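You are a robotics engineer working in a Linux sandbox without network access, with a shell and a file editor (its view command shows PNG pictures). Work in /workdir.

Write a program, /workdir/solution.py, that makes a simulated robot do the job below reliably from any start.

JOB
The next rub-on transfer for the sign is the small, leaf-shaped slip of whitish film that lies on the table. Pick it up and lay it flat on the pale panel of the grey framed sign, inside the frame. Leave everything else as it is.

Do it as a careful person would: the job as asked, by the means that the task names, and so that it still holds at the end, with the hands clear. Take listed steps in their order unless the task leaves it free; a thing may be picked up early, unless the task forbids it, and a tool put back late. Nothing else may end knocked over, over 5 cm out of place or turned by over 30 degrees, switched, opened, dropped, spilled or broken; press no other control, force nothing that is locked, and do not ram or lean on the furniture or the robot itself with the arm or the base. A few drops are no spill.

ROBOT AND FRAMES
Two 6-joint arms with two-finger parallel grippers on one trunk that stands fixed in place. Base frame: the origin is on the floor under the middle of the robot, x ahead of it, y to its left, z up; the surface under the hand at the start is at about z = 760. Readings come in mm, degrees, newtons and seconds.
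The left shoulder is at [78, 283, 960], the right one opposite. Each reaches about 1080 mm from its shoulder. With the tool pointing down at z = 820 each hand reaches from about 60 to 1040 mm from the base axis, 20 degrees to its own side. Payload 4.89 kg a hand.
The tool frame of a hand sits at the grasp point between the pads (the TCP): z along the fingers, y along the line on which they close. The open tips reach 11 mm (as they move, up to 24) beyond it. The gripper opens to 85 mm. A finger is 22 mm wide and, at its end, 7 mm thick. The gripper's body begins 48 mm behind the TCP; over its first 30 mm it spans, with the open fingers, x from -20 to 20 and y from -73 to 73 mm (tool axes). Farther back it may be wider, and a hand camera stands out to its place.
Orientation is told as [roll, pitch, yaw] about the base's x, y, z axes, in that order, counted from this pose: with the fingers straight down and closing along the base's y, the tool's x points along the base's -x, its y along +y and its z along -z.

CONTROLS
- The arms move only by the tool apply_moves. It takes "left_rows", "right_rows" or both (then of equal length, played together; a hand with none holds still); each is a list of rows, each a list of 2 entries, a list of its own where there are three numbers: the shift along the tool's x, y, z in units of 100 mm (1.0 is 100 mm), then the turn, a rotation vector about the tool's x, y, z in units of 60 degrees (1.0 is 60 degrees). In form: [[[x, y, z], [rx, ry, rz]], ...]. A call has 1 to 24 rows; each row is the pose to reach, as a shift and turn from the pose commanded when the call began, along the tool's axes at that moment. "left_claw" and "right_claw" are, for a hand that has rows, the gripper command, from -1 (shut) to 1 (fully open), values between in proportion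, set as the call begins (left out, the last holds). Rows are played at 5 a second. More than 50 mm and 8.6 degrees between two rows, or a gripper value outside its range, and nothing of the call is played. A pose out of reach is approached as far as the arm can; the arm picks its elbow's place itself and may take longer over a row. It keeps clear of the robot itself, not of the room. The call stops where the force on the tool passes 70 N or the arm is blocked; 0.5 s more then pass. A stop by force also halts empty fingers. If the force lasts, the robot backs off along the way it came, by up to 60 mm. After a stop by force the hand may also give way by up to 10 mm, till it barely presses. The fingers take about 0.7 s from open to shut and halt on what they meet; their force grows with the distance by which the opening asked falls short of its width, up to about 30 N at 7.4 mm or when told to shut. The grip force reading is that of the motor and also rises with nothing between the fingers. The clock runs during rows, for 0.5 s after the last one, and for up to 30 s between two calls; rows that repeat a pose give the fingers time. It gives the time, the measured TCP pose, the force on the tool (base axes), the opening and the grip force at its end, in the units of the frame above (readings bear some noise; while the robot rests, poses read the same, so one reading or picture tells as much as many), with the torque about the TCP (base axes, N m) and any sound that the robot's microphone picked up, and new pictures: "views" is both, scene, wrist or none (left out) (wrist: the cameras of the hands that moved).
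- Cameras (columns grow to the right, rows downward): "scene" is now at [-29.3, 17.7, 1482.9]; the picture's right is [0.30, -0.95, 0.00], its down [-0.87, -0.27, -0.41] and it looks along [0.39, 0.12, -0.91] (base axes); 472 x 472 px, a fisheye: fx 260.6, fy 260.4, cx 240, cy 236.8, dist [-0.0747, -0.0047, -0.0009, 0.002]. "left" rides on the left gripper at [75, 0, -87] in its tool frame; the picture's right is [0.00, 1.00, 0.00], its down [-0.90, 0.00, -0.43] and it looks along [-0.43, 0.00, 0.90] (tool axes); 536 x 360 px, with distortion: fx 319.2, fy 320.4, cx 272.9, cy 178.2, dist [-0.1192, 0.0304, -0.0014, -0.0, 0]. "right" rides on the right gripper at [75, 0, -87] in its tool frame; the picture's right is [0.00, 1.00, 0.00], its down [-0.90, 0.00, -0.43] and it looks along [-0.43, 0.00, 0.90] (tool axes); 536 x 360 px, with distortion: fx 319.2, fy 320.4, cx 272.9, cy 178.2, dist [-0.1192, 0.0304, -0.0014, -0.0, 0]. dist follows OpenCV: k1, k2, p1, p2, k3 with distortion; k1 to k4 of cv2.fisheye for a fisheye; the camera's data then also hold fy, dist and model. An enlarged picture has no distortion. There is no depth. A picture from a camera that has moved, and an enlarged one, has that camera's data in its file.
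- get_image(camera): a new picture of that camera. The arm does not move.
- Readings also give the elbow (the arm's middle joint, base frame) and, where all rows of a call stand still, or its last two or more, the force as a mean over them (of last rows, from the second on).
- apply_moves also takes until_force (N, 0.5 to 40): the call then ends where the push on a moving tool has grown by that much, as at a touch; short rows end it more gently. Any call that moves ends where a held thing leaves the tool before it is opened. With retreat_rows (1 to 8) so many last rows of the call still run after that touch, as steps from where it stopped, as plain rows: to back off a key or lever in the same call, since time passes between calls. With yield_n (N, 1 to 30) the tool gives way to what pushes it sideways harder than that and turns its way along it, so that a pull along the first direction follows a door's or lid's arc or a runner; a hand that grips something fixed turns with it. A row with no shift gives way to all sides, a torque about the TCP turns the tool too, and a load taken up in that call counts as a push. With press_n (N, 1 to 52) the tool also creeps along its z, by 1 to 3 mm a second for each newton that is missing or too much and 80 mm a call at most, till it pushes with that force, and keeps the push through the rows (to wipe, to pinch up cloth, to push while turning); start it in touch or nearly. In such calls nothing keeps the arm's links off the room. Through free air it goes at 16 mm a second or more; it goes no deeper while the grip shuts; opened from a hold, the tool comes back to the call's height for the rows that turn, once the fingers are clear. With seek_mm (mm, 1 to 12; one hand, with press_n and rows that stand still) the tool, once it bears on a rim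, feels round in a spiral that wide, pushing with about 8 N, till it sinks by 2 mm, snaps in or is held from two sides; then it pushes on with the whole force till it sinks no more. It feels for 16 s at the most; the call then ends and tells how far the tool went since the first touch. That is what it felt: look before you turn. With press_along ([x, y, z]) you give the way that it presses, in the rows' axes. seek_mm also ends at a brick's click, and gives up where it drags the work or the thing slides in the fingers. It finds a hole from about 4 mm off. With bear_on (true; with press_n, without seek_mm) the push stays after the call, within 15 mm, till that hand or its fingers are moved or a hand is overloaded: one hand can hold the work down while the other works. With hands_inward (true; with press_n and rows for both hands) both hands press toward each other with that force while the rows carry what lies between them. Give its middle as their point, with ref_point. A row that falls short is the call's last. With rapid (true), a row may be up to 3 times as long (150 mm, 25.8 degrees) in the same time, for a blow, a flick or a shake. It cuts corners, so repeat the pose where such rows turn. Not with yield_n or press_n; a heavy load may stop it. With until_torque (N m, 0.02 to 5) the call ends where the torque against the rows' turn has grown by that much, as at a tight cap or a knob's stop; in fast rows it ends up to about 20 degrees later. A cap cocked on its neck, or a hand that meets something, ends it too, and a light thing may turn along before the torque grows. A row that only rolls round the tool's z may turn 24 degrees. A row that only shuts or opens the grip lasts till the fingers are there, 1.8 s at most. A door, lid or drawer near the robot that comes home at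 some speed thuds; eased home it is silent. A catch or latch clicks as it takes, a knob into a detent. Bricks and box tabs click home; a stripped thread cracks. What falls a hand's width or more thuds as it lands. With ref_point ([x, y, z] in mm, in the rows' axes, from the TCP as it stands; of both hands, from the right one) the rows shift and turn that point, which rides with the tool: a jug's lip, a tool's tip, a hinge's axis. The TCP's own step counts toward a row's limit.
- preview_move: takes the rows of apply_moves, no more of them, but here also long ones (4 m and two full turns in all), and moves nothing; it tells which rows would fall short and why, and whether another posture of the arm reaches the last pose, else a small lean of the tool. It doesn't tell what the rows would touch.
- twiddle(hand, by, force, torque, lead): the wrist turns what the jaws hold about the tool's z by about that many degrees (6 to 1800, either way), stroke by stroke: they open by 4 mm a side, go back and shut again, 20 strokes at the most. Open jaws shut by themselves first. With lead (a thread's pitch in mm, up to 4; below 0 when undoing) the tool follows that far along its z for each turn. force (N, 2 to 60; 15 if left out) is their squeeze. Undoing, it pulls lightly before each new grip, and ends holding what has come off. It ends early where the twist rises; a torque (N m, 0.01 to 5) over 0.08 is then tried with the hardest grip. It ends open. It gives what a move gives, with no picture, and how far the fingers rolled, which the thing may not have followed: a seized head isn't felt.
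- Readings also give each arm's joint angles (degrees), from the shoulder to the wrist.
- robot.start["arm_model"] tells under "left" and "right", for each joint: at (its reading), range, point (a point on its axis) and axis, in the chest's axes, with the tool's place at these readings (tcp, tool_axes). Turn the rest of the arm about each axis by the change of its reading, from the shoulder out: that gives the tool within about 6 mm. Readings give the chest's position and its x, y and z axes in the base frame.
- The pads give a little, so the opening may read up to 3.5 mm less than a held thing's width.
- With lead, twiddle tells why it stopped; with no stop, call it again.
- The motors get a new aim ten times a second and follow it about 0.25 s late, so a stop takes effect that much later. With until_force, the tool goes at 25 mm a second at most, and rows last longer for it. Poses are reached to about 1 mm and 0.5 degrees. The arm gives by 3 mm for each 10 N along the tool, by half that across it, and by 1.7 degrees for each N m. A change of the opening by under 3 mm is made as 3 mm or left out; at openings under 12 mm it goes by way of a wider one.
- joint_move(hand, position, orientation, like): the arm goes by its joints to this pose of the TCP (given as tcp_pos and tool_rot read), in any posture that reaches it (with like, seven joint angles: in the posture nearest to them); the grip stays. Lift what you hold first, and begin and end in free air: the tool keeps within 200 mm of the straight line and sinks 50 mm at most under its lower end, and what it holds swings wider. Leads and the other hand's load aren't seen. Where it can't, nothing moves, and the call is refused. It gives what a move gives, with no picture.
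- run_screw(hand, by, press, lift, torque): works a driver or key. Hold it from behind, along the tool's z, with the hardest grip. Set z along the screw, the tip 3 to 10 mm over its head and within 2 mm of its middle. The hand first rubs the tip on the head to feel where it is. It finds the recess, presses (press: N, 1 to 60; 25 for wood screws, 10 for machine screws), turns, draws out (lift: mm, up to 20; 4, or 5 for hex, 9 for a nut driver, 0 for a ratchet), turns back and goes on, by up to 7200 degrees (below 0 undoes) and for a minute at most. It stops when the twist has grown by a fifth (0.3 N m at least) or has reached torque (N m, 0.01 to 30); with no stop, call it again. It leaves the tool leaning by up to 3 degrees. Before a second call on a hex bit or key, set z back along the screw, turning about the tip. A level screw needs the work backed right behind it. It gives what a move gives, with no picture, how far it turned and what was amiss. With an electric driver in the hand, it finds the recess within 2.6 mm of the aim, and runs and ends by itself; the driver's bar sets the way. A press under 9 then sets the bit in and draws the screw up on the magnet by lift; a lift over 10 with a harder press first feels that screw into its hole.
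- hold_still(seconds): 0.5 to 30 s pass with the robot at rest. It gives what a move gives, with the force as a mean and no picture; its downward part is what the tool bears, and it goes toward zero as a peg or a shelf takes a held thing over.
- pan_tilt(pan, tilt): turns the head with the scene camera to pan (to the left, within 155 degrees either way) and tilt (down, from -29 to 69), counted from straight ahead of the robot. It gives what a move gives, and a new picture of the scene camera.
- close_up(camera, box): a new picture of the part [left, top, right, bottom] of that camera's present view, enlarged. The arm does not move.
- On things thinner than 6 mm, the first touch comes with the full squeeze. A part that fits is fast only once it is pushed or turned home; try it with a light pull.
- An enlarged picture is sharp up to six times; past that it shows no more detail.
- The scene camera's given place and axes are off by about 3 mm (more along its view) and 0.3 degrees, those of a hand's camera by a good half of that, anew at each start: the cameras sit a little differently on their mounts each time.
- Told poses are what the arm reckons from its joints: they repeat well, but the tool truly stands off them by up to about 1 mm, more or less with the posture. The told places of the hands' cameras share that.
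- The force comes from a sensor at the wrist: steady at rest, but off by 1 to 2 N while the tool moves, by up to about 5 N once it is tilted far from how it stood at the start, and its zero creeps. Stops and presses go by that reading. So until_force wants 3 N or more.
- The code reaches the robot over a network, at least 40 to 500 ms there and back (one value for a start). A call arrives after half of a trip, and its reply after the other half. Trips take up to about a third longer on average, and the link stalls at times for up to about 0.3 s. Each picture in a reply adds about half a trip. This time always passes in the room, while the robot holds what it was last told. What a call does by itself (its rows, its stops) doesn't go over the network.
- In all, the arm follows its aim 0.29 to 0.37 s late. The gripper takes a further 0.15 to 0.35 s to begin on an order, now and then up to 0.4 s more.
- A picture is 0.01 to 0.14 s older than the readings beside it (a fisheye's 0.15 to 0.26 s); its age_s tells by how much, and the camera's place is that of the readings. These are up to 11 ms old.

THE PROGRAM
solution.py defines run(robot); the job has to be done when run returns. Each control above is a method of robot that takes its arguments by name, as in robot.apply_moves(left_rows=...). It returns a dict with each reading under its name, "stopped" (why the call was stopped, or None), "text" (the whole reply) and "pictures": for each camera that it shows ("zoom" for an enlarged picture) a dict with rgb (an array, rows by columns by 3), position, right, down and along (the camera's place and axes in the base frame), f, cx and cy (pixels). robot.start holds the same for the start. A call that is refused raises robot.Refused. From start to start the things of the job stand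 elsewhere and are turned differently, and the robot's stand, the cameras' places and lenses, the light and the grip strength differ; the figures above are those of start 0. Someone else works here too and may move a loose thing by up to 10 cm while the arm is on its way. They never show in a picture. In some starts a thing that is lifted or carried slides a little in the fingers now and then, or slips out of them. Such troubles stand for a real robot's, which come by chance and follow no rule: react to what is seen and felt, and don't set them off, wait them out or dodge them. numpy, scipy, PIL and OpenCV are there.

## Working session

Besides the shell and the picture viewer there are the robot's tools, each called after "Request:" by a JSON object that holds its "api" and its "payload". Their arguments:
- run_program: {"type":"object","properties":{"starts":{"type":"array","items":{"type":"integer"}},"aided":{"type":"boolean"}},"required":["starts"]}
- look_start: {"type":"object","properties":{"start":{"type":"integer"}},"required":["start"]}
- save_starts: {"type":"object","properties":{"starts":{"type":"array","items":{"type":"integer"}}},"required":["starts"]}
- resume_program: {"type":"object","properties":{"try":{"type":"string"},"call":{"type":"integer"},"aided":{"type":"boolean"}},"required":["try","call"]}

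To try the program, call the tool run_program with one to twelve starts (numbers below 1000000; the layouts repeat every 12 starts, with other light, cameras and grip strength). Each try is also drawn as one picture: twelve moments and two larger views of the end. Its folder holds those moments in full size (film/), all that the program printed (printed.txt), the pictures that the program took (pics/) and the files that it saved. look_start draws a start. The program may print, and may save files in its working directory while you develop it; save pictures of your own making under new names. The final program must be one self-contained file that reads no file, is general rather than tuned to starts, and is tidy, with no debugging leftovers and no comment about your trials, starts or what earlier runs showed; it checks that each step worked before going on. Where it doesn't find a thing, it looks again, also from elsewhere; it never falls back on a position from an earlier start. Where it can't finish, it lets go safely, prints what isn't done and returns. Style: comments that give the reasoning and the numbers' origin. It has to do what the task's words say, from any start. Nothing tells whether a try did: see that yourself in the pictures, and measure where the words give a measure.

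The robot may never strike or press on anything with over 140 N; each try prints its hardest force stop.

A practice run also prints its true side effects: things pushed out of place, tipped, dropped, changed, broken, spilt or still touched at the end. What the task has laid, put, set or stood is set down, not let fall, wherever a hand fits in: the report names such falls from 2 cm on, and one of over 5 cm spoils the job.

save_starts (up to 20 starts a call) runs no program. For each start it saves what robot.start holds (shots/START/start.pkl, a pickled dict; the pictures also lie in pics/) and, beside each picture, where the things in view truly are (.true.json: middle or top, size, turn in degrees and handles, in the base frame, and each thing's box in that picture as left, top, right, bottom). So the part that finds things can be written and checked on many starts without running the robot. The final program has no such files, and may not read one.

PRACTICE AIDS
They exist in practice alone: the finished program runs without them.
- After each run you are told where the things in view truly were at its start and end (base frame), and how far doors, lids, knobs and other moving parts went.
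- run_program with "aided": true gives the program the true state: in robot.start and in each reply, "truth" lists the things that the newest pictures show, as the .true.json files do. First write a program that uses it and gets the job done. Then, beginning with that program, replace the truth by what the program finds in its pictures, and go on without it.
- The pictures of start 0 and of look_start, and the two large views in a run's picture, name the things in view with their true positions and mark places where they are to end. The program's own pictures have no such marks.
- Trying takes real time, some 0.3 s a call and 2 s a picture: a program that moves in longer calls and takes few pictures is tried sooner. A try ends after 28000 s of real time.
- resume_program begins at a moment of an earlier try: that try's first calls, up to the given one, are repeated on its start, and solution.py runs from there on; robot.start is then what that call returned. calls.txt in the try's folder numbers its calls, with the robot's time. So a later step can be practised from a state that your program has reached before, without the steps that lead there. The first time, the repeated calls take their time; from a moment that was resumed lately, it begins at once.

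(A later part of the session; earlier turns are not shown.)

```bash
cd /workdir && ls && cat build.sh && cat src/a_base.py src/b_vision.py
```

```text
build.sh
dev.py
e1.py
e10.py
e11.py
e12.py
e13.py
e2.py
e3.py
e4.py
e5.py
e6.py
e7.py
e8.py
e9.py
last.sh
lib.py
mont.py
pics
runs
shots
solution.py
src
start0
t1.py
tab.py
cat src/*.py $1 > solution.py
"""Lay the leaf-shaped transfer flat on the panel of the framed sign.

No finger gets under film that lies flat, and a grip across its edges would
buckle it. So it is picked up as one picks up a stamp: slid to the table's edge
until its point stands over, and pinched there by its two faces. The hand on the
sign's side does the work; the other one only lends its camera.

Lengths are in mm and angles in degrees, in the base frame. A heading is an angle
about z, counted from straight ahead.
"""
from collections import namedtuple

import cv2
import numpy as np
from scipy.spatial import cKDTree
from scipy.spatial.transform import Rotation

# The things, by their measured sizes.
TABLE_Z = 760.0                  # as told; the fingertips feel the exact height
SLIP_LENGTH, SLIP_WIDTH, SLIP_AREA = 80.0, 23.0, 1325.0
FRAME_SIZE, FRAME_HEIGHT = np.array([305.0, 195.0]), 14.0
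PANEL_SIZE, PANEL_HEIGHT = np.array([257.0, 147.0]), 7.0

# The robot, from its description.
TIP = 24.0                       # shut fingertips beyond the TCP
FINGER_WIDTH, FINGER_THICKNESS = 22.0, 7.0
ROW_SHIFT, ROW_TURN, MAX_ROWS = 40.0, 8.0, 24    # under the limits of 50 mm and 8.6 degrees
UPRIGHT_REACH = 910.0            # from the arm's first axis, fingers straight down on the table

# Sliding. The film is too limp to be pushed lengthwise, and a fingertip on top of it
# does not take it along, so the flat back of a finger pushes its long side.
PRESS = 3.0                      # N; the least that the force reading tells from its drift
STEP = 3.0                       # path length of one row, making 15 mm a second
TURN_RADIUS = 55.0               # the slip keeps its seat on a 22 mm face in such a bend
RUN_UP = 8.0                     # fingers land this far from the film: 3 mm camera error and play
REST_INSIDE = 15.0               # the slip's centre of weight stays this far inside the edge
ARRIVAL = 15.0                   # its course meets the edge at this flat angle

# Pinching and laying. The film keeps a sharp kink, so the fingers lie as flat as they can.
EDGE_GAP = 5.0                   # between the fingertips and the table's edge
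LEAST_BITE = 12.0                # of film between the pads
PINCH_DIPS = (18.0, 24.0, 30.0)  # beside the table the wrist may hang below its top
CARRY_DIP = 38.0                 # above it, knuckles and wrist then clear it by 20 mm and more
HANG = 0.76                      # at that dip the free end hangs this share of its length lower
RELEASE_HEIGHT = 15.0            # the opened lower finger then stays 3 mm over the panel

# heading runs from the slip's narrow point to its blunt end.
Slip = namedtuple("Slip", "centre heading outline length area")
# heading runs along the sign's long side.
Sign = namedtuple("Sign", "centre heading")
# The table's near edge: a point on it, and the heading square to it into the table.
Edge = namedtuple("Edge", "point heading")


class Unfinished(Exception):
    """The job cannot be taken further; the message says why."""


# ---------------------------------------------------------------- geometry

def unit(heading):
    angle = np.radians(heading)
    return np.stack([np.cos(angle), np.sin(angle)], axis=-1)


def heading_of(vector):
    return np.degrees(np.arctan2(vector[1], vector[0]))


def wrap(angle, period=360.0):
    return (angle + period / 2) % period - period / 2


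def at_height(xy, z):
    return np.array([xy[0], xy[1], z])


def local(points, origin, heading):
    """Coordinates along a heading and to the left of it."""
    return (points - origin) @ np.column_stack([unit(heading), unit(heading + 90)])


def inside_table(points, edge):
    return (points - edge.point) @ unit(edge.heading)


def upright(yaw, lean=0.0):
    """Tool axes with the fingers down, leaning towards the heading yaw, the camera behind."""
    turn = Rotation.from_euler("yz", [-lean, yaw], degrees=True)
    return turn.as_matrix() @ np.diag([-1.0, 1.0, -1.0])


# ---------------------------------------------------------------- pictures

def project(picture, points):
    """Pixel columns and rows of base-frame points; far outside if they are not in front."""
    rel = np.asarray(points, float) - picture["position"]
    x, y, z = (rel @ np.asarray(picture[axis]) for axis in ("right", "down", "along"))
    radius = np.hypot(x, y) + 1e-9
    angle = np.arctan2(radius, z)
    k = picture.get("dist", np.zeros(5))
    if picture.get("model") == "fisheye":
        gain = angle * (1 + sum(k[i] * angle ** (2 * i + 2) for i in range(4))) / radius
        u, v = x * gain, y * gain
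    else:
        x, y = x / np.maximum(z, 1.0), y / np.maximum(z, 1.0)
        r2 = x * x + y * y
        gain = 1 + k[0] * r2 + k[1] * r2 ** 2 + k[4] * r2 ** 3
        u = x * gain + 2 * k[2] * x * y + k[3] * (r2 + 2 * x * x)
        v = y * gain + 2 * k[3] * x * y + k[2] * (r2 + 2 * y * y)
    column = u * picture["f"] + picture["cx"]
    row = v * picture.get("fy", picture["f"]) + picture["cy"]
    return np.where(z > 1.0, column, -1e4), np.where(z > 1.0, row, -1e4)


class PlanView:
    """A picture redrawn from straight above, as if all it shows lay at height z.

    It covers a square of side 2 * half round centre at step mm a pixel. Columns run
    along the base's x and rows along its y. The picture is used down to last_row.
    """

    def __init__(self, picture, z, centre, half, step, last_row=np.inf):
        self.origin, self.step = np.asarray(centre, float) - half, step
        ticks = np.arange(0, 2 * half, step)
        x, y = np.meshgrid(self.origin[0] + ticks, self.origin[1] + ticks)
        column, row = project(picture, np.dstack([x, y, np.full_like(x, z)]))
        height, width = picture["rgb"].shape[:2]
        self.seen = ((column >= 0) & (column <= width - 1)
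                     & (row >= 0) & (row <= min(height - 1, last_row)))
        self.rgb = cv2.remap(np.asarray(picture["rgb"], np.float32), column.astype(np.float32),
                             row.astype(np.float32), cv2.INTER_LINEAR,
                             borderMode=cv2.BORDER_REPLICATE)

    def to_base(self, pixels):
        return self.origin + np.asarray(pixels, float) * self.step

    def to_pixels(self, points):
        return np.round((points - self.origin) / self.step).astype(np.int32)

    def well_seen(self, margin):
        """The seen part without a rim of margin mm."""
        size = 2 * int(np.ceil(margin / self.step)) + 1
        return cv2.erode(self.seen.astype(np.uint8), np.ones((size, size)), borderValue=0) > 0

    def shades(self, blur):
        """Log brightness and log red-to-blue: their differences ignore exposure and cast."""
        log = np.log(cv2.GaussianBlur(self.rgb, (0, 0), blur / self.step) + 5.0)
        return log.mean(axis=2), log[..., 0] - log[..., 2]


def describe_outline(outline):
    """A Slip from its outline. The narrow point is the end farther from the centre of area."""
    middle = outline.mean(axis=0)
    m = cv2.moments((outline - middle).astype(np.float32))
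    centre = middle + np.array([m["m10"], m["m01"]]) / m["m00"]
    heading = np.degrees(np.arctan2(2 * m["mu11"], m["mu20"] - m["mu02"])) / 2
    along = local(outline, centre, heading)[:, 0]
    if along.max() > -along.min():
        heading = wrap(heading + 180)
    return Slip(centre, heading, outline, np.ptp(along), m["m00"])


def find_slip(view):
    """The pale patch of the slip's size and shape with the sharpest outline, or None.

    How pale the film looks depends on the light and on shadows, so all levels of
    brightness are tried. Blue sets it off from the brown floor, red from the bluish
    table, and its lack of red from the pinkish panel.
    """
    bright, red = view.shades(blur=view.step)
    seen = view.well_seen(2 * view.step)
    if not seen.any():
        return None
    grey = np.abs(red - np.percentile(red[seen], 25)) < 0.3       # wood is 0.5 and more redder
    best, best_sharpness = None, 2.0
    for shade in (bright - red / 2, bright + red / 2, bright - 3 * red):
        slope = np.hypot(*np.gradient(shade))
        grain = np.median(slope[seen]) + 1e-4
        for level in np.arange(np.percentile(shade[seen], 10), shade[seen].max(), 0.01):
            mask = (shade > level).astype(np.uint8)
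            for contour in cv2.findContours(mask, cv2.RETR_LIST, cv2.CHAIN_APPROX_NONE)[0]:
                # The signed area is negative round a pale patch, positive round a dark one.
                area = -cv2.contourArea(contour, oriented=True) * view.step ** 2
                if not 0.7 < area / SLIP_AREA < 1.3:
                    continue
                columns, rows = contour[:, 0].T
                sharpness = np.percentile(slope[rows, columns], 25) / grain
                if sharpness < best_sharpness or not seen[rows, columns].all():
                    continue
                slip = describe_outline(view.to_base(contour[:, 0]))
                width = np.ptp(local(slip.outline, slip.centre, slip.heading)[:, 1])
                column, row = view.to_pixels(slip.centre)
                if (abs(slip.length / SLIP_LENGTH - 1) < 0.2 and abs(width / SLIP_WIDTH - 1) < 0.25
                        and grey[row, column]):
                    best, best_sharpness = slip, sharpness
    DEBUG["slip"] = best_sharpness
    return best


def find_sign(view):
    """The panel, as a plain rectangle of its size that is pinker than its frame, or None.

    The view is to be drawn at the panel's height.
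    """
    bright, red = view.shades(blur=view.step)
    warmth = red + bright / 8
    # The panel is about 0.15 warmer than its frame; wood and paint differ by far more.
    grey = view.seen & (np.abs(red - np.median(red)) < 0.3)
    plain = grey & (np.hypot(*np.gradient(bright)) < 0.01 * view.step)
    layers = np.dstack([warmth, grey, plain]).astype(np.float32)
    size = len(layers)
    half = np.round(PANEL_SIZE / 2 / view.step).astype(int)
    reach = round(6 / view.step)                 # colours are compared 6 mm to either side

    best, best_score = None, 0.03
    for heading in np.arange(0, 180, 2.0):
        turn = cv2.getRotationMatrix2D((size / 2, size / 2), heading, 1)
        shade, valid, even = cv2.split(cv2.warpAffine(layers, turn, (size, size)))
        shade = cv2.blur(shade, (2 * reach + 1,) * 2)
        sides = []
        for axis, offset, box in ((1, half[0], (1, 2 * half[1] + 1)),
                                  (0, half[1], (2 * half[0] + 1, 1))):
            rise = np.roll(shade, -reach, axis) - np.roll(shade, reach, axis)
            rise *= np.roll(valid, -reach, axis) * np.roll(valid, reach, axis)
            for way in (1, -1):
                contrast = cv2.blur(np.clip(way * rise, -0.2, 0.2), box)
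                sides.append(np.roll(contrast, way * offset, axis))
        # The weakest side counts most, so that a lone strong border does not pass.
        score = (np.mean(sides, axis=0) + np.min(sides, axis=0)) / 2
        score *= cv2.blur(even, tuple(2 * half - 2 * reach + 1))
        _, top, _, place = cv2.minMaxLoc(score)
        if top > best_score:
            pixel = cv2.invertAffineTransform(turn) @ [*place, 1]
            best, best_score = Sign(view.to_base(pixel), heading), top
    DEBUG["sign"] = best_score
    return best


def find_edge(view):
    """The straight line where the brown floor gives way to the grey table, or None."""
    _, red = view.shades(blur=1.5 * view.step)
    fall = -np.gradient(red, axis=1) * view.well_seen(6 * view.step)
    # The whole step is about 0.6, and the blur spreads it over some five pixels.
    rows = np.flatnonzero(fall.max(axis=1) > 0.04)
    if len(rows) * view.step < 40:
        return None
    points = view.to_base(np.column_stack([fall[rows].argmax(axis=1), rows]))
    on_line = max((np.abs((points - point) @ unit(heading)) < 2 * view.step
                   for heading in np.arange(-40, 40, 0.5) for point in points[::10]), key=np.sum)
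    if on_line.sum() * view.step < 40:
        return None
    line = cv2.fitLine(points[on_line].astype(np.float32), cv2.DIST_L2, 0, 0.01, 0.01).ravel()
    return Edge(line[2:].astype(float), wrap(float(heading_of(line[:2])) + 90, 180))


def shows_pale_patch(view, outline):
    """Whether what is seen of this outline is paler than its surroundings."""
    bright, _ = view.shades(blur=view.step)
    inside = cv2.fillPoly(np.zeros(bright.shape, np.uint8), [view.to_pixels(outline)], 1) > 0
    if not (inside & view.seen).any():
        return False
    # Even in poor light the film is 0.25 brighter than the table.
    return np.median(bright[inside & view.seen]) - np.median(bright[~inside & view.seen]) > 0.08


def find_clutter(view, slip, edge):
    """Points on the outlines of other things. The table is plain and its shadows are soft."""
    bright, red = view.shades(blur=view.step)
    slope = np.hypot(*np.gradient(bright)) + np.hypot(*np.gradient(red))
    points = view.to_base(np.argwhere((slope > 0.06) & view.well_seen(3 * view.step))[:, ::-1])
    own = cKDTree(slip.outline).query(points)[0] < SLIP_WIDTH / 2
    return points[~own & (inside_table(points, edge) > 50)]
```

```bash
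cd /workdir && cat src/c_hand.py src/d_plan.py src/z_debug.py
```

```text
# ---------------------------------------------------------------- one arm

class Hand:
    """Moves one tool to poses given in the base frame."""

    def __init__(self, robot, side):
        self.robot, self.side, self.reply = robot, side, robot.start
        self.inward = 1 if side == "right" else -1       # sign of y towards the other arm
        self.base = np.array(robot.start["arm_model"][side]["point"][0][:2])
        self.adopt_measured_pose()

    def read(self, name):
        return np.array(self.reply[f"{self.side}_{name}"], float)

    def adopt_measured_pose(self):
        self.pos = self.read("tcp_pos")
        turn = Rotation.from_euler("xyz", self.read("tool_rot"), degrees=True)
        self.axes = turn.as_matrix() @ upright(0)

    def rows(self, poses):
        """Poses as the robot wants them: from the commanded pose, in 100 mm and 60 degrees."""
        return {f"{self.side}_rows": [
            [(self.axes.T @ (pos - self.pos) / 100).tolist(),
             (Rotation.from_matrix(self.axes.T @ axes).as_rotvec(degrees=True) / 60).tolist()]
            for pos, axes in poses]}

    def can_reach(self, poses):
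        return "fall short" not in self.robot.preview_move(**self.rows(poses))["text"]

    def follow(self, poses, opening=None, **options):
        """Play poses at five a second. Tells whether the last one was reached."""
        if opening is not None:
            options[f"{self.side}_claw"] = 2 * opening / 85.0 - 1
        for first in range(0, len(poses), MAX_ROWS):
            part = poses[first:first + MAX_ROWS]
            self.reply = self.robot.apply_moves(**self.rows(part), **options)
            self.pos, self.axes = part[-1]
            # Poses are reached to 1 mm, and a light press bends the arm by 2 mm more.
            if self.reply["stopped"] or np.linalg.norm(self.read("tcp_pos") - self.pos) > 6:
                self.adopt_measured_pose()
                return False
        return True

    def move(self, pos, axes=None, speed=5 * ROW_SHIFT, **options):
        """Go straight to a pose, at up to speed mm a second."""
        turn = Rotation.from_matrix(self.axes.T @ (self.axes if axes is None else axes))
        count = int(max(np.linalg.norm(pos - self.pos) / (speed / 5),
                        np.degrees(turn.magnitude()) / ROW_TURN)) + 1
        return self.follow([(self.pos + (pos - self.pos) * share,
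                             self.axes @ Rotation.from_rotvec(turn.as_rotvec() * share).as_matrix())
                            for share in np.arange(1, count + 1) / count], **options)

    def grip(self, opening):
        """Stand still while the fingers move (0.7 s and their delay); gives the opening."""
        self.follow([(self.pos, self.axes)] * 5, opening=opening)
        return float(self.read("opening"))

    def picture(self):
        return self.robot.get_image(camera=self.side)["pictures"][self.side]

    def view_ahead(self, z, centre, half, step):
        """A PlanView of what the hand's camera sees beyond the shut fingertips."""
        picture = self.picture()
        _, row = project(picture, self.read("tcp_pos") + self.axes @ [FINGER_WIDTH / 2 + 4, 0, TIP])
        return PlanView(picture, z, centre, half, step, last_row=row)

    def beak(self, tip, heading, dip):
        """The pose with one finger above the other and the shut fingertips at tip.

        The fingers point along heading, dip degrees below level. The camera stands
        out on the inward side, away from the forearm.
        """
        z = at_height(unit(heading) * np.cos(np.radians(dip)), -np.sin(np.radians(dip)))
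        x = at_height(unit(heading + 90 * self.inward), 0)
        return tip - TIP * z, np.column_stack([x, np.cross(z, x), z])

    def rise(self, z):
        if self.pos[2] < z - 1:
            self.move(at_height(self.pos, z))

    def hover(self, xy, z, yaw, lean=0.0, **options):
        """Go to a fingers-down pose, turning the way round that the last joint allows."""
        ahead = heading_of(xy - self.base)
        now, then = wrap(heading_of(self.axes[:, 1]) - 90 - ahead), wrap(yaw - ahead)
        if abs(then - now) > 150:
            self.move(self.pos, upright(ahead + (now + then) / 2))
        return self.move(at_height(xy, z), upright(yaw, lean), **options)

    def within(self, xy, reach):
        """The point nearest to xy within reach of the arm's first axis."""
        return self.base + (xy - self.base) * min(1.0, reach / np.linalg.norm(xy - self.base))

    def park(self):
        """High up in front of its own shoulder, out of the head's view of the table."""
        self.rise(TABLE_Z + 120)
        self.hover(self.base + [500, -60 * self.inward], TABLE_Z + 290, 0)


# ---------------------------------------------------------------- planning the slide
# A track is an array with one row (x, y, course) for each STEP of the slip's centre.

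def broadside(slip, way):
    """For a push to the slip's left (way 1) or right (-1): the course, square to the
    piece of rim that the finger meets, and how far that rim is behind the centre."""
    along, across = local(slip.outline, slip.centre, slip.heading).T
    met = (np.abs(along) < FINGER_WIDTH / 2) & (way * across < 0)
    slope, offset = np.polyfit(along[met], across[met], 1)
    return slip.heading + 90 * way + np.degrees(np.arctan(slope)), abs(offset)


def arc(centre, course, bend, length):
    """A track that bends left (1), right (-1) or not at all (0)."""
    courses = course + bend * np.degrees(np.arange(0, length, STEP) / TURN_RADIUS)
    steps = STEP * unit(courses)
    return np.column_stack([centre + np.cumsum(steps, axis=0) - steps[0], courses])


def run_in(centre, course, edge, way, steepest):
    """A track that makes for the edge and flattens out along it, or None if it cannot.

    The slip travels broadside, so as the track flattens its point swings out over
    the edge while its weight and the fingers stay on the table.
    """
    track = [[*centre, course]]
    sharpest = np.degrees(STEP / TURN_RADIUS)
    while (to_go := inside_table(centre, edge) - REST_INSIDE) > 0:
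        # The angle at which an easy circle leads into the arrival.
        cosine = np.cos(np.radians(ARRIVAL)) - to_go / (1.3 * TURN_RADIUS)
        slant = min(steepest, np.degrees(np.arccos(max(cosine, 0))))
        course += np.clip(wrap(edge.heading + way * (90 + slant) - course), -sharpest, sharpest)
        centre = centre + STEP * unit(course)
        track.append([*centre, course])
    miss = wrap(edge.heading + way * (90 + ARRIVAL) - course)
    return np.array(track) if len(track) > 1 and abs(miss) < 12 else None


def plan_stroke(slip, edge, clutter, hand):
    """The next push, as (track, rim distance): straight on to the edge, or, where the
    slip is badly turned or hemmed in, a shunt to a place from where that works."""
    obstacles = cKDTree(clutter)

    def cost(track):
        centres, ahead, aside = track[:, :2], unit(track[:, 2]), unit(track[:, 2] + 90)
        fingers = centres - (SLIP_WIDTH / 2 + FINGER_THICKNESS + RUN_UP) * ahead
        if (np.linalg.norm(fingers - hand.base, axis=1).max() > UPRIGHT_REACH
                or inside_table(np.vstack([centres, fingers]), edge).min() < REST_INSIDE / 3):
            return np.inf
        body = [fingers] + [centres + share * SLIP_LENGTH * aside for share in (-0.45, 0, 0.45)]
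        crowding = np.maximum(35 - obstacles.query(np.vstack(body))[0], 0)
        return STEP * len(track) + 0.05 * np.sum(crowding ** 2)

    def best_run_in(centre, course):
        tracks = (run_in(centre, course, edge, hand.inward, steepest) for steepest in (80, 55, 30))
        # The wrist has most room for the pinch midway between the shoulders, at y = 0.
        return min(((cost(track) + 0.5 * abs(track[-1, 1]), track) for track in tracks
                    if track is not None), key=lambda plan: plan[0], default=(np.inf, None))

    course, rim = broadside(slip, hand.inward)
    plans = [(*best_run_in(slip.centre, course), rim)]
    for way, bend, length in product((1, -1), (1, 0, -1), (30, 60, 100, 140)):
        shunt_course, shunt_rim = broadside(slip, way)
        shunt = arc(slip.centre, shunt_course, bend, length)
        rest, _ = best_run_in(shunt[-1, :2], course + shunt[-1, 2] - shunt_course)
        # Setting the fingers down once more takes as long as 200 mm of sliding.
        plans.append((cost(shunt) + 200 + rest, shunt, shunt_rim))
    total, track, rim = min(plans, key=lambda plan: plan[0])
    if total == np.inf:
        raise Unfinished("there is no way to slide the transfer to the table's edge")
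    return track, rim


def pinch_point(slip, edge):
    """Where on the slip's axis the fingertips meet, and how much film lies behind them."""
    skew = np.radians(slip.heading - edge.heading)
    clearance = EDGE_GAP + FINGER_WIDTH / 2 * abs(np.sin(skew))
    back = (inside_table(slip.centre, edge) + clearance) / np.cos(skew)
    along = local(slip.outline, slip.centre, slip.heading)[:, 0]
    return slip.centre - back * unit(slip.heading), -along.min() - back


def ready_to_pinch(slip, edge, hand):
    """The point stands far enough over the edge, and towards this hand's shoulder."""
    return (0 < hand.inward * wrap(slip.heading - edge.heading) < 40
            and pinch_point(slip, edge)[1] >= LEAST_BITE)


def margin_in(slip, sign, size):
    """How far each point of the slip's outline lies inside a rectangle of the sign."""
    return (size / 2 - np.abs(local(slip.outline, sign.centre, sign.heading))).min(axis=1)




DEBUG = {}
np.set_printoptions(suppress=True, precision=1)
def debug(*a):
    def f(x):
        if isinstance(x, Slip): return f"Slip{x.centre} {x.heading:.0f} L{x.length:.0f} A{x.area:.0f}"
        if isinstance(x, (Sign, Edge)): return f"{type(x).__name__}{x[0]} {x[1]:.1f}"
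        if isinstance(x, (float, np.floating)): return f"{x:.3g}"
        return str(x)[:50]
    with open("debug.txt", "a") as o: print(*map(f, a), file=o)
```

```bash
cd /workdir && cat src/e_job.py; cat dev.py t1.py
```

```text
# ---------------------------------------------------------------- the job

class Job:
    def __init__(self, robot):
        self.robot = robot
        self.worker, self.watcher = Hand(robot, "right"), Hand(robot, "left")
        self.table_z = TABLE_Z
        self.slip = self.sign = self.edge = self.clutter = None

    @property
    def panel_z(self):
        return self.table_z + PANEL_HEIGHT

    # ---- looking

    def enlarged(self, camera, picture, centre, half):
        """A close-up of a square of the table, given a picture from where the camera is."""
        corners = [at_height(centre + half * np.array(signs), self.table_z)
                   for signs in product((-1, 1), repeat=2)]
        columns, rows = project(picture, corners)
        height, width = picture["rgb"].shape[:2]
        box = np.clip([columns.min(), rows.min(), columns.max(), rows.max()], 0, [width, height] * 2)
        if min(box[2:] - box[:2]) < 20:
            return picture
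        return self.robot.close_up(camera=camera, box=box.astype(int).tolist())["pictures"]["zoom"]

    def survey(self):
        """Find slip, sign and table edge roughly (to 25 mm) with the head camera."""
        self.worker.park()
        self.watcher.park()
        self.slip = self.sign = self.edge = None
        self.clutter = np.empty((0, 2))
        # First all that the arms can reach, then its parts, larger and with the head turned.
        for x, y, half in ((850, 0, 450), (800, 0, 280), (850, -300, 300), (850, 300, 300)):
            centre = np.array([x, y], float)
            wide = self.robot.pan_tilt(pan=float(heading_of(centre)), tilt=44)["pictures"]["scene"]
            picture = self.enlarged("scene", wide, centre, half)
            table = PlanView(picture, self.table_z, centre, 480, 1.5)
            self.slip = self.slip or find_slip(table)
            self.sign = self.sign or find_sign(PlanView(picture, self.panel_z, centre, 560, 3))
            self.edge = self.edge or find_edge(PlanView(wide, self.table_z, [500, y], 300, 3))
            if self.slip and self.sign and self.edge:
                self.clutter = find_clutter(table, self.slip, self.edge)
                break
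        else:
            missing = "transfer" if not self.slip else "sign" if not self.sign else "table's edge"
            raise Unfinished(f"the {missing} was not found")
        debug("survey", self.slip, self.sign, self.edge, len(self.clutter))
        if self.sign.centre[1] * self.worker.inward > 0:
            self.worker, self.watcher = self.watcher, self.worker

    def look_down(self, centre, height):
        """The working hand's view of the table round centre, from a TCP this high over it.

        The hand is turned so that the picture's long side runs along x and the fingers
        hide only what lies to the inward side. They stand a little to that side.
        """
        hand = self.worker
        place = hand.within(centre + [0, 20 * hand.inward], UPRIGHT_REACH - height / 4)
        hand.rise(self.table_z + 70)
        hand.hover(place, self.table_z + height, 90 * hand.inward, opening=0)
        return hand.view_ahead(self.table_z, centre, half=height, step=height / 240)

    def measure_edge(self):
        """From above the table, where its front face cannot be taken for its top."""
        foot = self.slip.centre - inside_table(self.slip.centre, self.edge) * unit(self.edge.heading)
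        for aside in (0, 120, -120):
            edge = find_edge(self.look_down(foot + [70, 100 * self.worker.inward + aside], 150))
            if edge:
                self.edge = edge
                debug("edge", edge)
                return
        raise Unfinished("the table's edge was not found from close by")

    def measure_slip(self):
        """Look at the slip from close by. If it is gone, search from higher up and aside."""
        last = self.slip.centre
        for aside in (0, 80, -80, 160, -160, None):
            view = self.look_down(self.slip.centre + [20, 0], 120)
            slip = find_slip(view)
            if slip:
                break
            if aside is None:
                raise Unfinished("the transfer was not found from close by")
            self.slip = find_slip(self.look_down(last + [30, aside], 240)) or self.slip
        self.slip = slip
        if inside_table(slip.centre, self.edge) < 60:
            # With both in one picture, the camera's error drops out of the overhang.
            edge = find_edge(view)
            if edge and abs(inside_table(edge.point, self.edge)) < 8:
                self.edge = edge
        far = np.linalg.norm(self.clutter - slip.centre, axis=1) > 60
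        self.clutter = np.vstack([self.clutter[far], find_clutter(view, slip, self.edge)])
        debug("slip", slip, self.edge, DEBUG["slip"], "bite", pinch_point(slip, self.edge)[1])

    def watch_sign(self):
        """Measure the sign with the idle hand's camera, from beside the working arm's way."""
        hand = self.watcher
        for yaw in (70 * hand.inward, 50 * hand.inward, 85 * hand.inward):
            # From 300 mm off and 270 mm up, this lean has the sign in the picture's free part.
            place = hand.within(self.sign.centre - 300 * unit(yaw), UPRIGHT_REACH - 20)
            if np.linalg.norm(place - hand.pos[:2]) > 40:
                hand.hover(place, self.table_z + 270, heading_of(self.sign.centre - place), lean=36)
            sign = find_sign(PlanView(hand.picture(), self.panel_z, self.sign.centre, 330, 3))
            debug("sign", sign, DEBUG["sign"])
            if sign:
                self.sign = sign
                return
        raise Unfinished("the sign was not found from close by")

    # ---- sliding

    def stroke(self, track, rim):
        """Set the shut fingers down behind the slip and push it along the track."""
        hand, slip = self.worker, self.slip
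        start, course = track[0, :2], track[0, 2]
        # Either finger's back will do; take the one that leaves the last joint most room.
        ahead = heading_of(start - hand.base)
        mean_course = (track[:, 2].min() + track[:, 2].max()) / 2
        to_yaw = ahead + wrap(mean_course + 90 - ahead, 180) - mean_course
        behind = rim + FINGER_THICKNESS - 1              # film and pad give by 1 mm
        landing = start - (behind + RUN_UP) * unit(course)

        hand.hover(landing, self.table_z + TIP + 30, course + to_yaw)
        hand.move(at_height(landing, self.table_z + TIP - 10), speed=12, until_force=PRESS)
        height = hand.pos[2]
        debug("touch", hand.pos, hand.reply["stopped"])
        if hand.reply["stopped"] and abs(height - TIP - self.table_z) < 5:
            self.table_z = height - TIP
            run_up = [[*(start - gap * unit(course)), course] for gap in np.linspace(RUN_UP, 2, 4)]
            track = np.vstack([run_up[:1] * 2, run_up, track])
            outline = local(slip.outline, start, course)
            now = track[len(run_up) + 2]
            for part in np.array_split(track, -(-len(track) // MAX_ROWS)):
                expected = now[:2] + local(outline, 0, -now[2])
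                if not shows_pale_patch(hand.view_ahead(self.table_z, now[:2], 50, 0.5), expected):
                    print("The transfer is not in front of the finger; looking again.")
                    break
                now = part[-1]
                if not hand.follow([(at_height([x, y] - behind * unit(c), height), upright(c + to_yaw))
                                    for x, y, c in part], press_n=PRESS):
                    break
            course = now[2]
        # Back off a little while rising, so that the finger does not lift the film's rim.
        hand.move(at_height(hand.pos[:2] - 6 * unit(course), height + 8), speed=20)
        hand.rise(height + 40)
        hand.adopt_measured_pose()

    def slide_to_edge(self):
        """Push and look in turn until the slip's point stands over the edge."""
        for _ in range(10):
            self.measure_slip()
            if ready_to_pinch(self.slip, self.edge, self.worker):
                return
            track, rim = plan_stroke(self.slip, self.edge, self.clutter, self.worker)
            # A long push stops 45 mm of track early; the rest is measured afresh.
            if len(track) * STEP > 150:
                track = track[:-round(45 / STEP)]
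            # One stroke turns by 150 degrees at most, which the last joint always allows.
            turned = np.maximum.accumulate(track[:, 2]) - np.minimum.accumulate(track[:, 2])
            debug("stroke", track[0], track[-1], len(track), rim)
            self.stroke(track[turned < 150], rim)
        raise Unfinished("the transfer could not be slid to the table's edge")

    # ---- picking up and laying down

    def holding(self):
        """Film between the pads keeps them about 1.3 mm apart; empty, they read 0."""
        return 0.4 < self.worker.read("opening") < 3

    def pick_up(self):
        """Pinch the overhanging point and lift. Gives the length of film beyond the fingertips."""
        hand, heading = self.worker, self.slip.heading
        point, bite = pinch_point(self.slip, self.edge)
        free = self.slip.length - bite

        def pose(forward, up, dip):
            return hand.beak(at_height(point + forward * unit(heading), self.table_z + up),
                             heading, dip)

        # 2 mm up, the film runs straight from the table's edge into the sloping pads.
        dip = next((dip for dip in PINCH_DIPS if hand.can_reach(
            [pose(-40, 70, dip), pose(-35, 2, dip), pose(0, 2, dip)])), CARRY_DIP)
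        arrived = (hand.move(*pose(-40, 70, dip), opening=30) and hand.move(*pose(-35, 2, dip))
                   and hand.move(*pose(0, 2, dip), speed=20, until_force=2 * PRESS))
        if arrived:
            hand.grip(0)
        debug("pinch", dip, arrived, hand.read("opening"), hand.read("ft_force"), free)
        if not self.holding():
            hand.grip(30)
            hand.move(*pose(-35, 2, dip), speed=40)
            return free
        # Peel it up on a circle round its far end: were it to slip out now, it would
        # sink back to where it lay and not off the table.
        hand.follow([pose(0.85 * (free - np.sqrt(free ** 2 - up ** 2)), up, dip)
                     for up in np.linspace(4, 0.65 * free, 10)])
        if self.holding():
            hand.move(*pose(70, HANG * free + 12, CARRY_DIP), speed=50)
        return free

    def lay_down(self, free):
        """Carry the slip over the panel, lay it out on its middle and let go."""
        hand = self.worker

        def pose(up, back=0.0):
            # The far end lands first and clings to the panel. The fingertips sink on a
            # circle round it and draw back a quarter more, so the film is never pushed.
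            heading = heading_of(self.sign.centre - hand.base)
            far_end = SLIP_LENGTH / 2 + (up - RELEASE_HEIGHT) / 4
            forward = far_end - np.sqrt(free ** 2 - min(up, 0.9 * free) ** 2) - back
            return hand.beak(at_height(self.sign.centre + forward * unit(heading), self.panel_z + up),
                             heading, CARRY_DIP)

        over = HANG * free + FRAME_HEIGHT - PANEL_HEIGHT + 10
        for _ in range(4):
            aimed_at = self.sign.centre
            arrived = hand.move(*pose(over), speed=110)
            if not self.holding():
                return
            if not arrived:
                raise Unfinished("the sign is out of reach")
            self.watch_sign()
            if np.linalg.norm(self.sign.centre - aimed_at) < 10:
                break
        hand.follow([pose(up) for up in np.linspace(over, RELEASE_HEIGHT, MAX_ROWS)])
        debug("down", hand.read("opening"), hand.read("ft_force"))
        hand.grip(13)                    # the least that the fingers open without overshooting
        # Draw the lower finger out from under the point, rising to clear the frame.
        away = at_height(-unit(heading_of(hand.axes[:, 2])), 0.5)
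        hand.move(hand.pos + 25 * away, speed=15)
        hand.move(hand.pos + 40 * away + [0, 0, 70])

    def check_result(self):
        self.watch_sign()
        for hand in (self.watcher, self.worker):
            picture = self.enlarged(hand.side, hand.picture(), self.sign.centre, 70)
            slip = find_slip(PlanView(picture, self.panel_z, self.sign.centre, 70, 0.5))
            debug("laid", slip, DEBUG["slip"], slip and margin_in(slip, self.sign, PANEL_SIZE).min())

    def do(self):
        self.survey()
        self.measure_edge()
        self.slide_to_edge()
        self.watch_sign()
        free = self.pick_up()
        if self.holding():
            self.lay_down(free)
        debug("end", self.worker.reply["stopped"], self.worker.pos)
        self.check_result()


def run(robot):
    try:
        Job(robot).do()
    except Unfinished as reason:
        print(f"Not done: {reason}.")
import json,glob,time,sys
from PIL import Image
DEBUG={}
exec(open('src/a_base.py').read()); exec(open('src/b_vision.py').read())
np.set_printoptions(suppress=True,precision=1)
def load(f):
    f=f[:-4]
    p={k:(np.array(v) if isinstance(v,list) else v) for k,v in json.load(open(f+'.json')).items()}; p['rgb']=np.array(Image.open(f+'.png').convert('RGB')); return p
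def true(s):
    T={}
    for f in glob.glob(f'shots/{s%12}/pics/*.true.json'):
        for t in json.load(open(f))['things']: T[t['name']]=t
    c=np.array(T['olive sprig transfer']['centre'][:2])
    return c+[6.2,1],c[0]-260,np.array(T['sign panel']['top'][:2]),T['sign panel']['yaw']
from dev import *
for d in sorted(glob.glob('runs/016_*')):
    s=int(d.split('start')[1]); c,e,g,yaw=true(s)
    P=[load(f) for f in sorted(glob.glob(d+'/pics/*.png')) if '000_' not in f][1:]
    def S(v):
        r=find_slip(v); return r and f"slip {r.centre-c} {r.heading:.0f} L{r.length:.0f} A{r.area:.0f} q{DEBUG['slip']:.0f}"
    def G(v):
        r=find_sign(v); return r and f"sign {r.centre-g} {wrap(r.heading-yaw,180):.0f} q{DEBUG['sign']:.3f}"
    def E(v):
        r=find_edge(v); return r and f"edge {r.point[0]-e:.1f} {r.heading:.1f}"
    t=time.time()
    print(s,S(PlanView(P[0],760,[850,0],480,1.5)),G(PlanView(P[0],767,[900,0],540,3)),E(PlanView(P[0],760,[550,0],300,2)),'|',S(PlanView(P[1],760,c,180,.7,200)),E(PlanView(P[2],760,[e,0],100,.5,200)),'|',G(PlanView(P[3],767,g,300,3)),S(PlanView(P[3],760,g,350,1)),round(time.time()-t,1))
```

```bash
cd /workdir && sed -i 's/^from collections import namedtuple$/from collections import namedtuple\nfrom itertools import product/' src/a_base.py && bash build.sh && python t1.py; ls runs; ls runs/016_start4/pics; cat mont.py last.sh
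```

```text
1 slip [-6.   3.8] 16 L79 A1378 q15 sign [-1.2  5.3] -1 q0.034 edge -24.4 0.1 | slip [-2.1 -1.1] 16 L79 A1360 q34 edge -0.5 -0.1 | sign [ 0.3 -3. ] -1 q0.040 slip [-2.9  0.3] 16 L80 A1421 q34 1.0
3 slip [11.3 -4.9] 16 L82 A1415 q21 sign [22.2 -5.2] 1 q0.041 edge -11.7 0.1 | slip [-1.4  4.6] 16 L80 A1390 q28 edge 0.0 0.0 | sign [0. 0.] -1 q0.044 slip [-3.2  0.3] 16 L80 A1424 q27 1.0
4 slip [ 8.2 -0.8] 16 L80 A1410 q19 sign [17.  2.] -1 q0.037 edge -13.0 0.0 | slip [-2.9  1. ] 16 L80 A1380 q17 edge -1.2 0.2 | sign [-241.4 -221.6] 1 q0.034 slip [-4.5  1.6] 16 L79 A1366 q12 1.0
6 slip [1.8 3.6] 16 L79 A1381 q10 sign [5.9 5.3] 0 q0.034 edge -17.7 -0.0 | slip [-1.4  0.5] 16 L80 A1383 q21 edge -0.0 -0.1 | sign [ 4.  -1.5] 0 q0.040 slip [-0.2  0.5] 16 L79 A1357 q26 1.0
7 slip [-4.   0.2] 16 L80 A1396 q19 sign [2. 1.] 0 q0.039 edge -22.0 0.0 | slip [-2.   0.8] 16 L79 A1334 q28 edge 0.1 -0.1 | sign [3. 0.] 0 q0.043 slip [-1.5  3.8] 16 L79 A1370 q13 1.0
8 slip [-1.8  0.1] 16 L78 A1367 q12 sign [3.5 0.9] 0 q0.037 edge -19.0 -0.2 | slip [-1.7  2.3] 16 L79 A1350 q36 edge -0.1 0.0 | sign [0. 0.] 0 q0.041 slip [-1.9 -1.5] 16 L80 A1398 q12 1.0
002_start1
003_start0
004_start0
005_start0
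006_start0
007_start0
008_start0
009_start0
010_start0
011_start0
012_start0
013_start0
014_start0
015_start0
016_start1
016_start3
016_start4
016_start6
016_start7
016_start8
017_start8
000_left.json
000_left.png
000_right.json
000_right.png
000_scene.json
000_scene.png
003_scene.json
003_scene.png
004_zoom.json
004_zoom.png
005_right.json
005_right.png
006_right.json
006_right.png
008_left.json
008_left.png
import sys,numpy as np
from PIL import Image
# usage: mont.py out cols height files...
out,cols,h=sys.argv[1],int(sys.argv[2]),int(sys.argv[3])
ims=[Image.open(f).convert('RGB') for f in sys.argv[4:]]
ims=[i.resize((round(i.width*h/i.height),h),Image.LANCZOS) for i in ims]
w=max(i.width for i in ims); rows=-(-len(ims)//cols)
M=Image.new('RGB',(w*cols,h*rows))
for k,i in enumerate(ims): M.paste(i,(k%cols*w,k//cols*h))
M.save(out)
d=$(ls -d runs/*/ | tail -1); echo $d; cat $d/printed.txt | head -${1:-100} | cut -c1-260; python3 mont.py pics/m.png ${2:-3} ${3:-300} $(ls $d/pics/*.png | grep -v 000_)
```

Request:
{"api": "run_program", "payload": {"starts": [8]}}

```text
start 8: the program ran to its end; ended at 76 s after 43 calls; force stops 0; side effects: none; picture: runs/018_start8/film.png
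truly, at the start (base frame, mm): olive sprig transfer middle [750.0, -150.0, 760.0], its own corners [[750.0, -137.0, 760.0], [714.0, -166.0, 760.0], [783.0, -152.0, 760.0], [788.0, -133.0, 760.0]], 100% lying open; sign panel top [964.0, -223.0, 767.0], turned -100.0 degrees; burnisher middle [625.0, -353.0, 765.0], turned -90.0 degrees; bare wood plaque middle [860.0, 320.0, 766.0], turned -87.0 degrees; white backing board middle [883.0, 118.0, 761.0], turned -77.0 degrees; framed sign middle [964.0, -223.0, 767.0], turned -100.0 degrees; glue gun switch middle [835.0, -590.0, 792.0], slid to 0.0 (shut 0.0, open 8.0); glue gun trigger middle [870.0, -558.0, 775.0], slid to -0.0 (shut 0.0, open 12.0); hot glue gun middle [870.0, -555.0, 775.0], turned -90.0 degrees; silicone glue mat middle [875.0, -570.0, 761.0], turned -88.0 degrees; printout middle [951.0, 154.0, 763.0], its own corners [[891.0, 229.0, 763.0], [894.0, 77.0, 763.0], [1010.0, 79.0, 763.0], [1007.0, 231.0, 761.0]], 100% lying open; loaded glue stick middle [835.0, -623.0, 776.0], slid to 0.0 (shut 0.0, open 50.0)
truly, at the end (base frame, mm): olive sprig transfer middle [529.0, -69.0, 760.0], its own corners [[519.0, -59.0, 760.0], [514.0, -105.0, 760.0], [554.0, -47.0, 760.0], [545.0, -31.0, 760.0]], 100% lying open; sign panel top [964.0, -223.0, 767.0], turned -100.0 degrees; framed sign middle [964.0, -223.0, 767.0], turned -100.0 degrees; white backing board middle [883.0, 118.0, 761.0], turned -77.0 degrees; burnisher middle [625.0, -353.0, 765.0], turned -90.0 degrees; printout middle [951.0, 154.0, 763.0], its own corners [[891.0, 229.0, 763.0], [894.0, 77.0, 763.0], [1010.0, 79.0, 763.0], [1007.0, 231.0, 761.0]], 100% lying open; metal word middle [1108.0, -229.0, 761.0], turned -114.0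 degrees; old wood plaque middle [850.0, 515.0, 766.0], turned -94.0 degrees; wooden heart middle [1022.0, -451.0, 762.0], turned -70.0 degrees; bare wood plaque middle [860.0, 320.0, 766.0], turned -87.0 degrees; pencil middle [1165.0, -320.0, 764.0], turned -82.0 degrees
truly, parts that move: glue gun switch slides from 0 (shut) to 8 (open) mm: 0 at the start, 0 to 0 on the way, 0 at the end; glue gun trigger slides from 0 (shut) to 12 (open) mm: -0 at the start, -0 to -0 on the way, -0 at the end; loaded glue stick slides from 0 (shut) to 50 (open) mm: 0 at the start, 0 to 0 on the way, 0 at the end
Not done: the transfer was not found from close by.
```

```bash
cd /workdir && d=runs/018_start8; cat $d/debug.txt; cut -c1-150 $d/calls.txt | head -50; python3 mont.py pics/m.png 4 240 $(ls $d/pics/*.png | grep -v 000_)
```

```text
survey Slip[ 754.4 -148.9] 16 L78 A1367 Sign[ 966.8 -223.5] 80.0 Edge[472.9  -1.5] -0.0 40753
edge Edge[490.4 -49.1] 0.0
slip Slip[ 754.2 -146.8] 16 L79 A1347 Edge[490.4 -49.1] 0.0 37.3 bite -240
stroke [ 754.2 -146.8  100.8] [528.7 -63.7 142.7] 85 10.1
touch [ 759.1 -170.2  784.2] stopped in row 15 (right hand): the force on the t
1 2.0 s apply_moves
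2 4.3 s apply_moves
3 6.0 s pan_tilt
4 6.5 s close_up
5 10.8 s apply_moves
6 11.1 s get_image
7 13.6 s apply_moves
8 13.9 s get_image
9 17.4 s apply_moves
10 21.2 s apply_moves
11 21.5 s get_image
12 27.2 s apply_moves
13 27.6 s get_image
14 33.3 s apply_moves
15 33.7 s get_image
16 39.4 s apply_moves
17 39.7 s get_image
18 45.2 s apply_moves
19 46.8 s apply_moves
20 47.9 s apply_moves
21 49.1 s apply_moves
22 51.2 s apply_moves
23 51.6 s get_image
24 53.5 s apply_moves
25 53.9 s get_image
26 55.9 s apply_moves
27 56.2 s get_image
28 58.1 s apply_moves
29 58.5 s get_image
30 60.5 s apply_moves
31 60.8 s get_image
32 62.7 s apply_moves
33 63.0 s get_image
34 65.0 s apply_moves
35 65.3 s get_image
36 67.5 s apply_moves
37 67.8 s get_image
38 69.9 s apply_moves
39 70.2 s get_image
40 72.5 s apply_moves
41 72.9 s get_image
42 75.2 s apply_moves
43 75.5 s get_image
```

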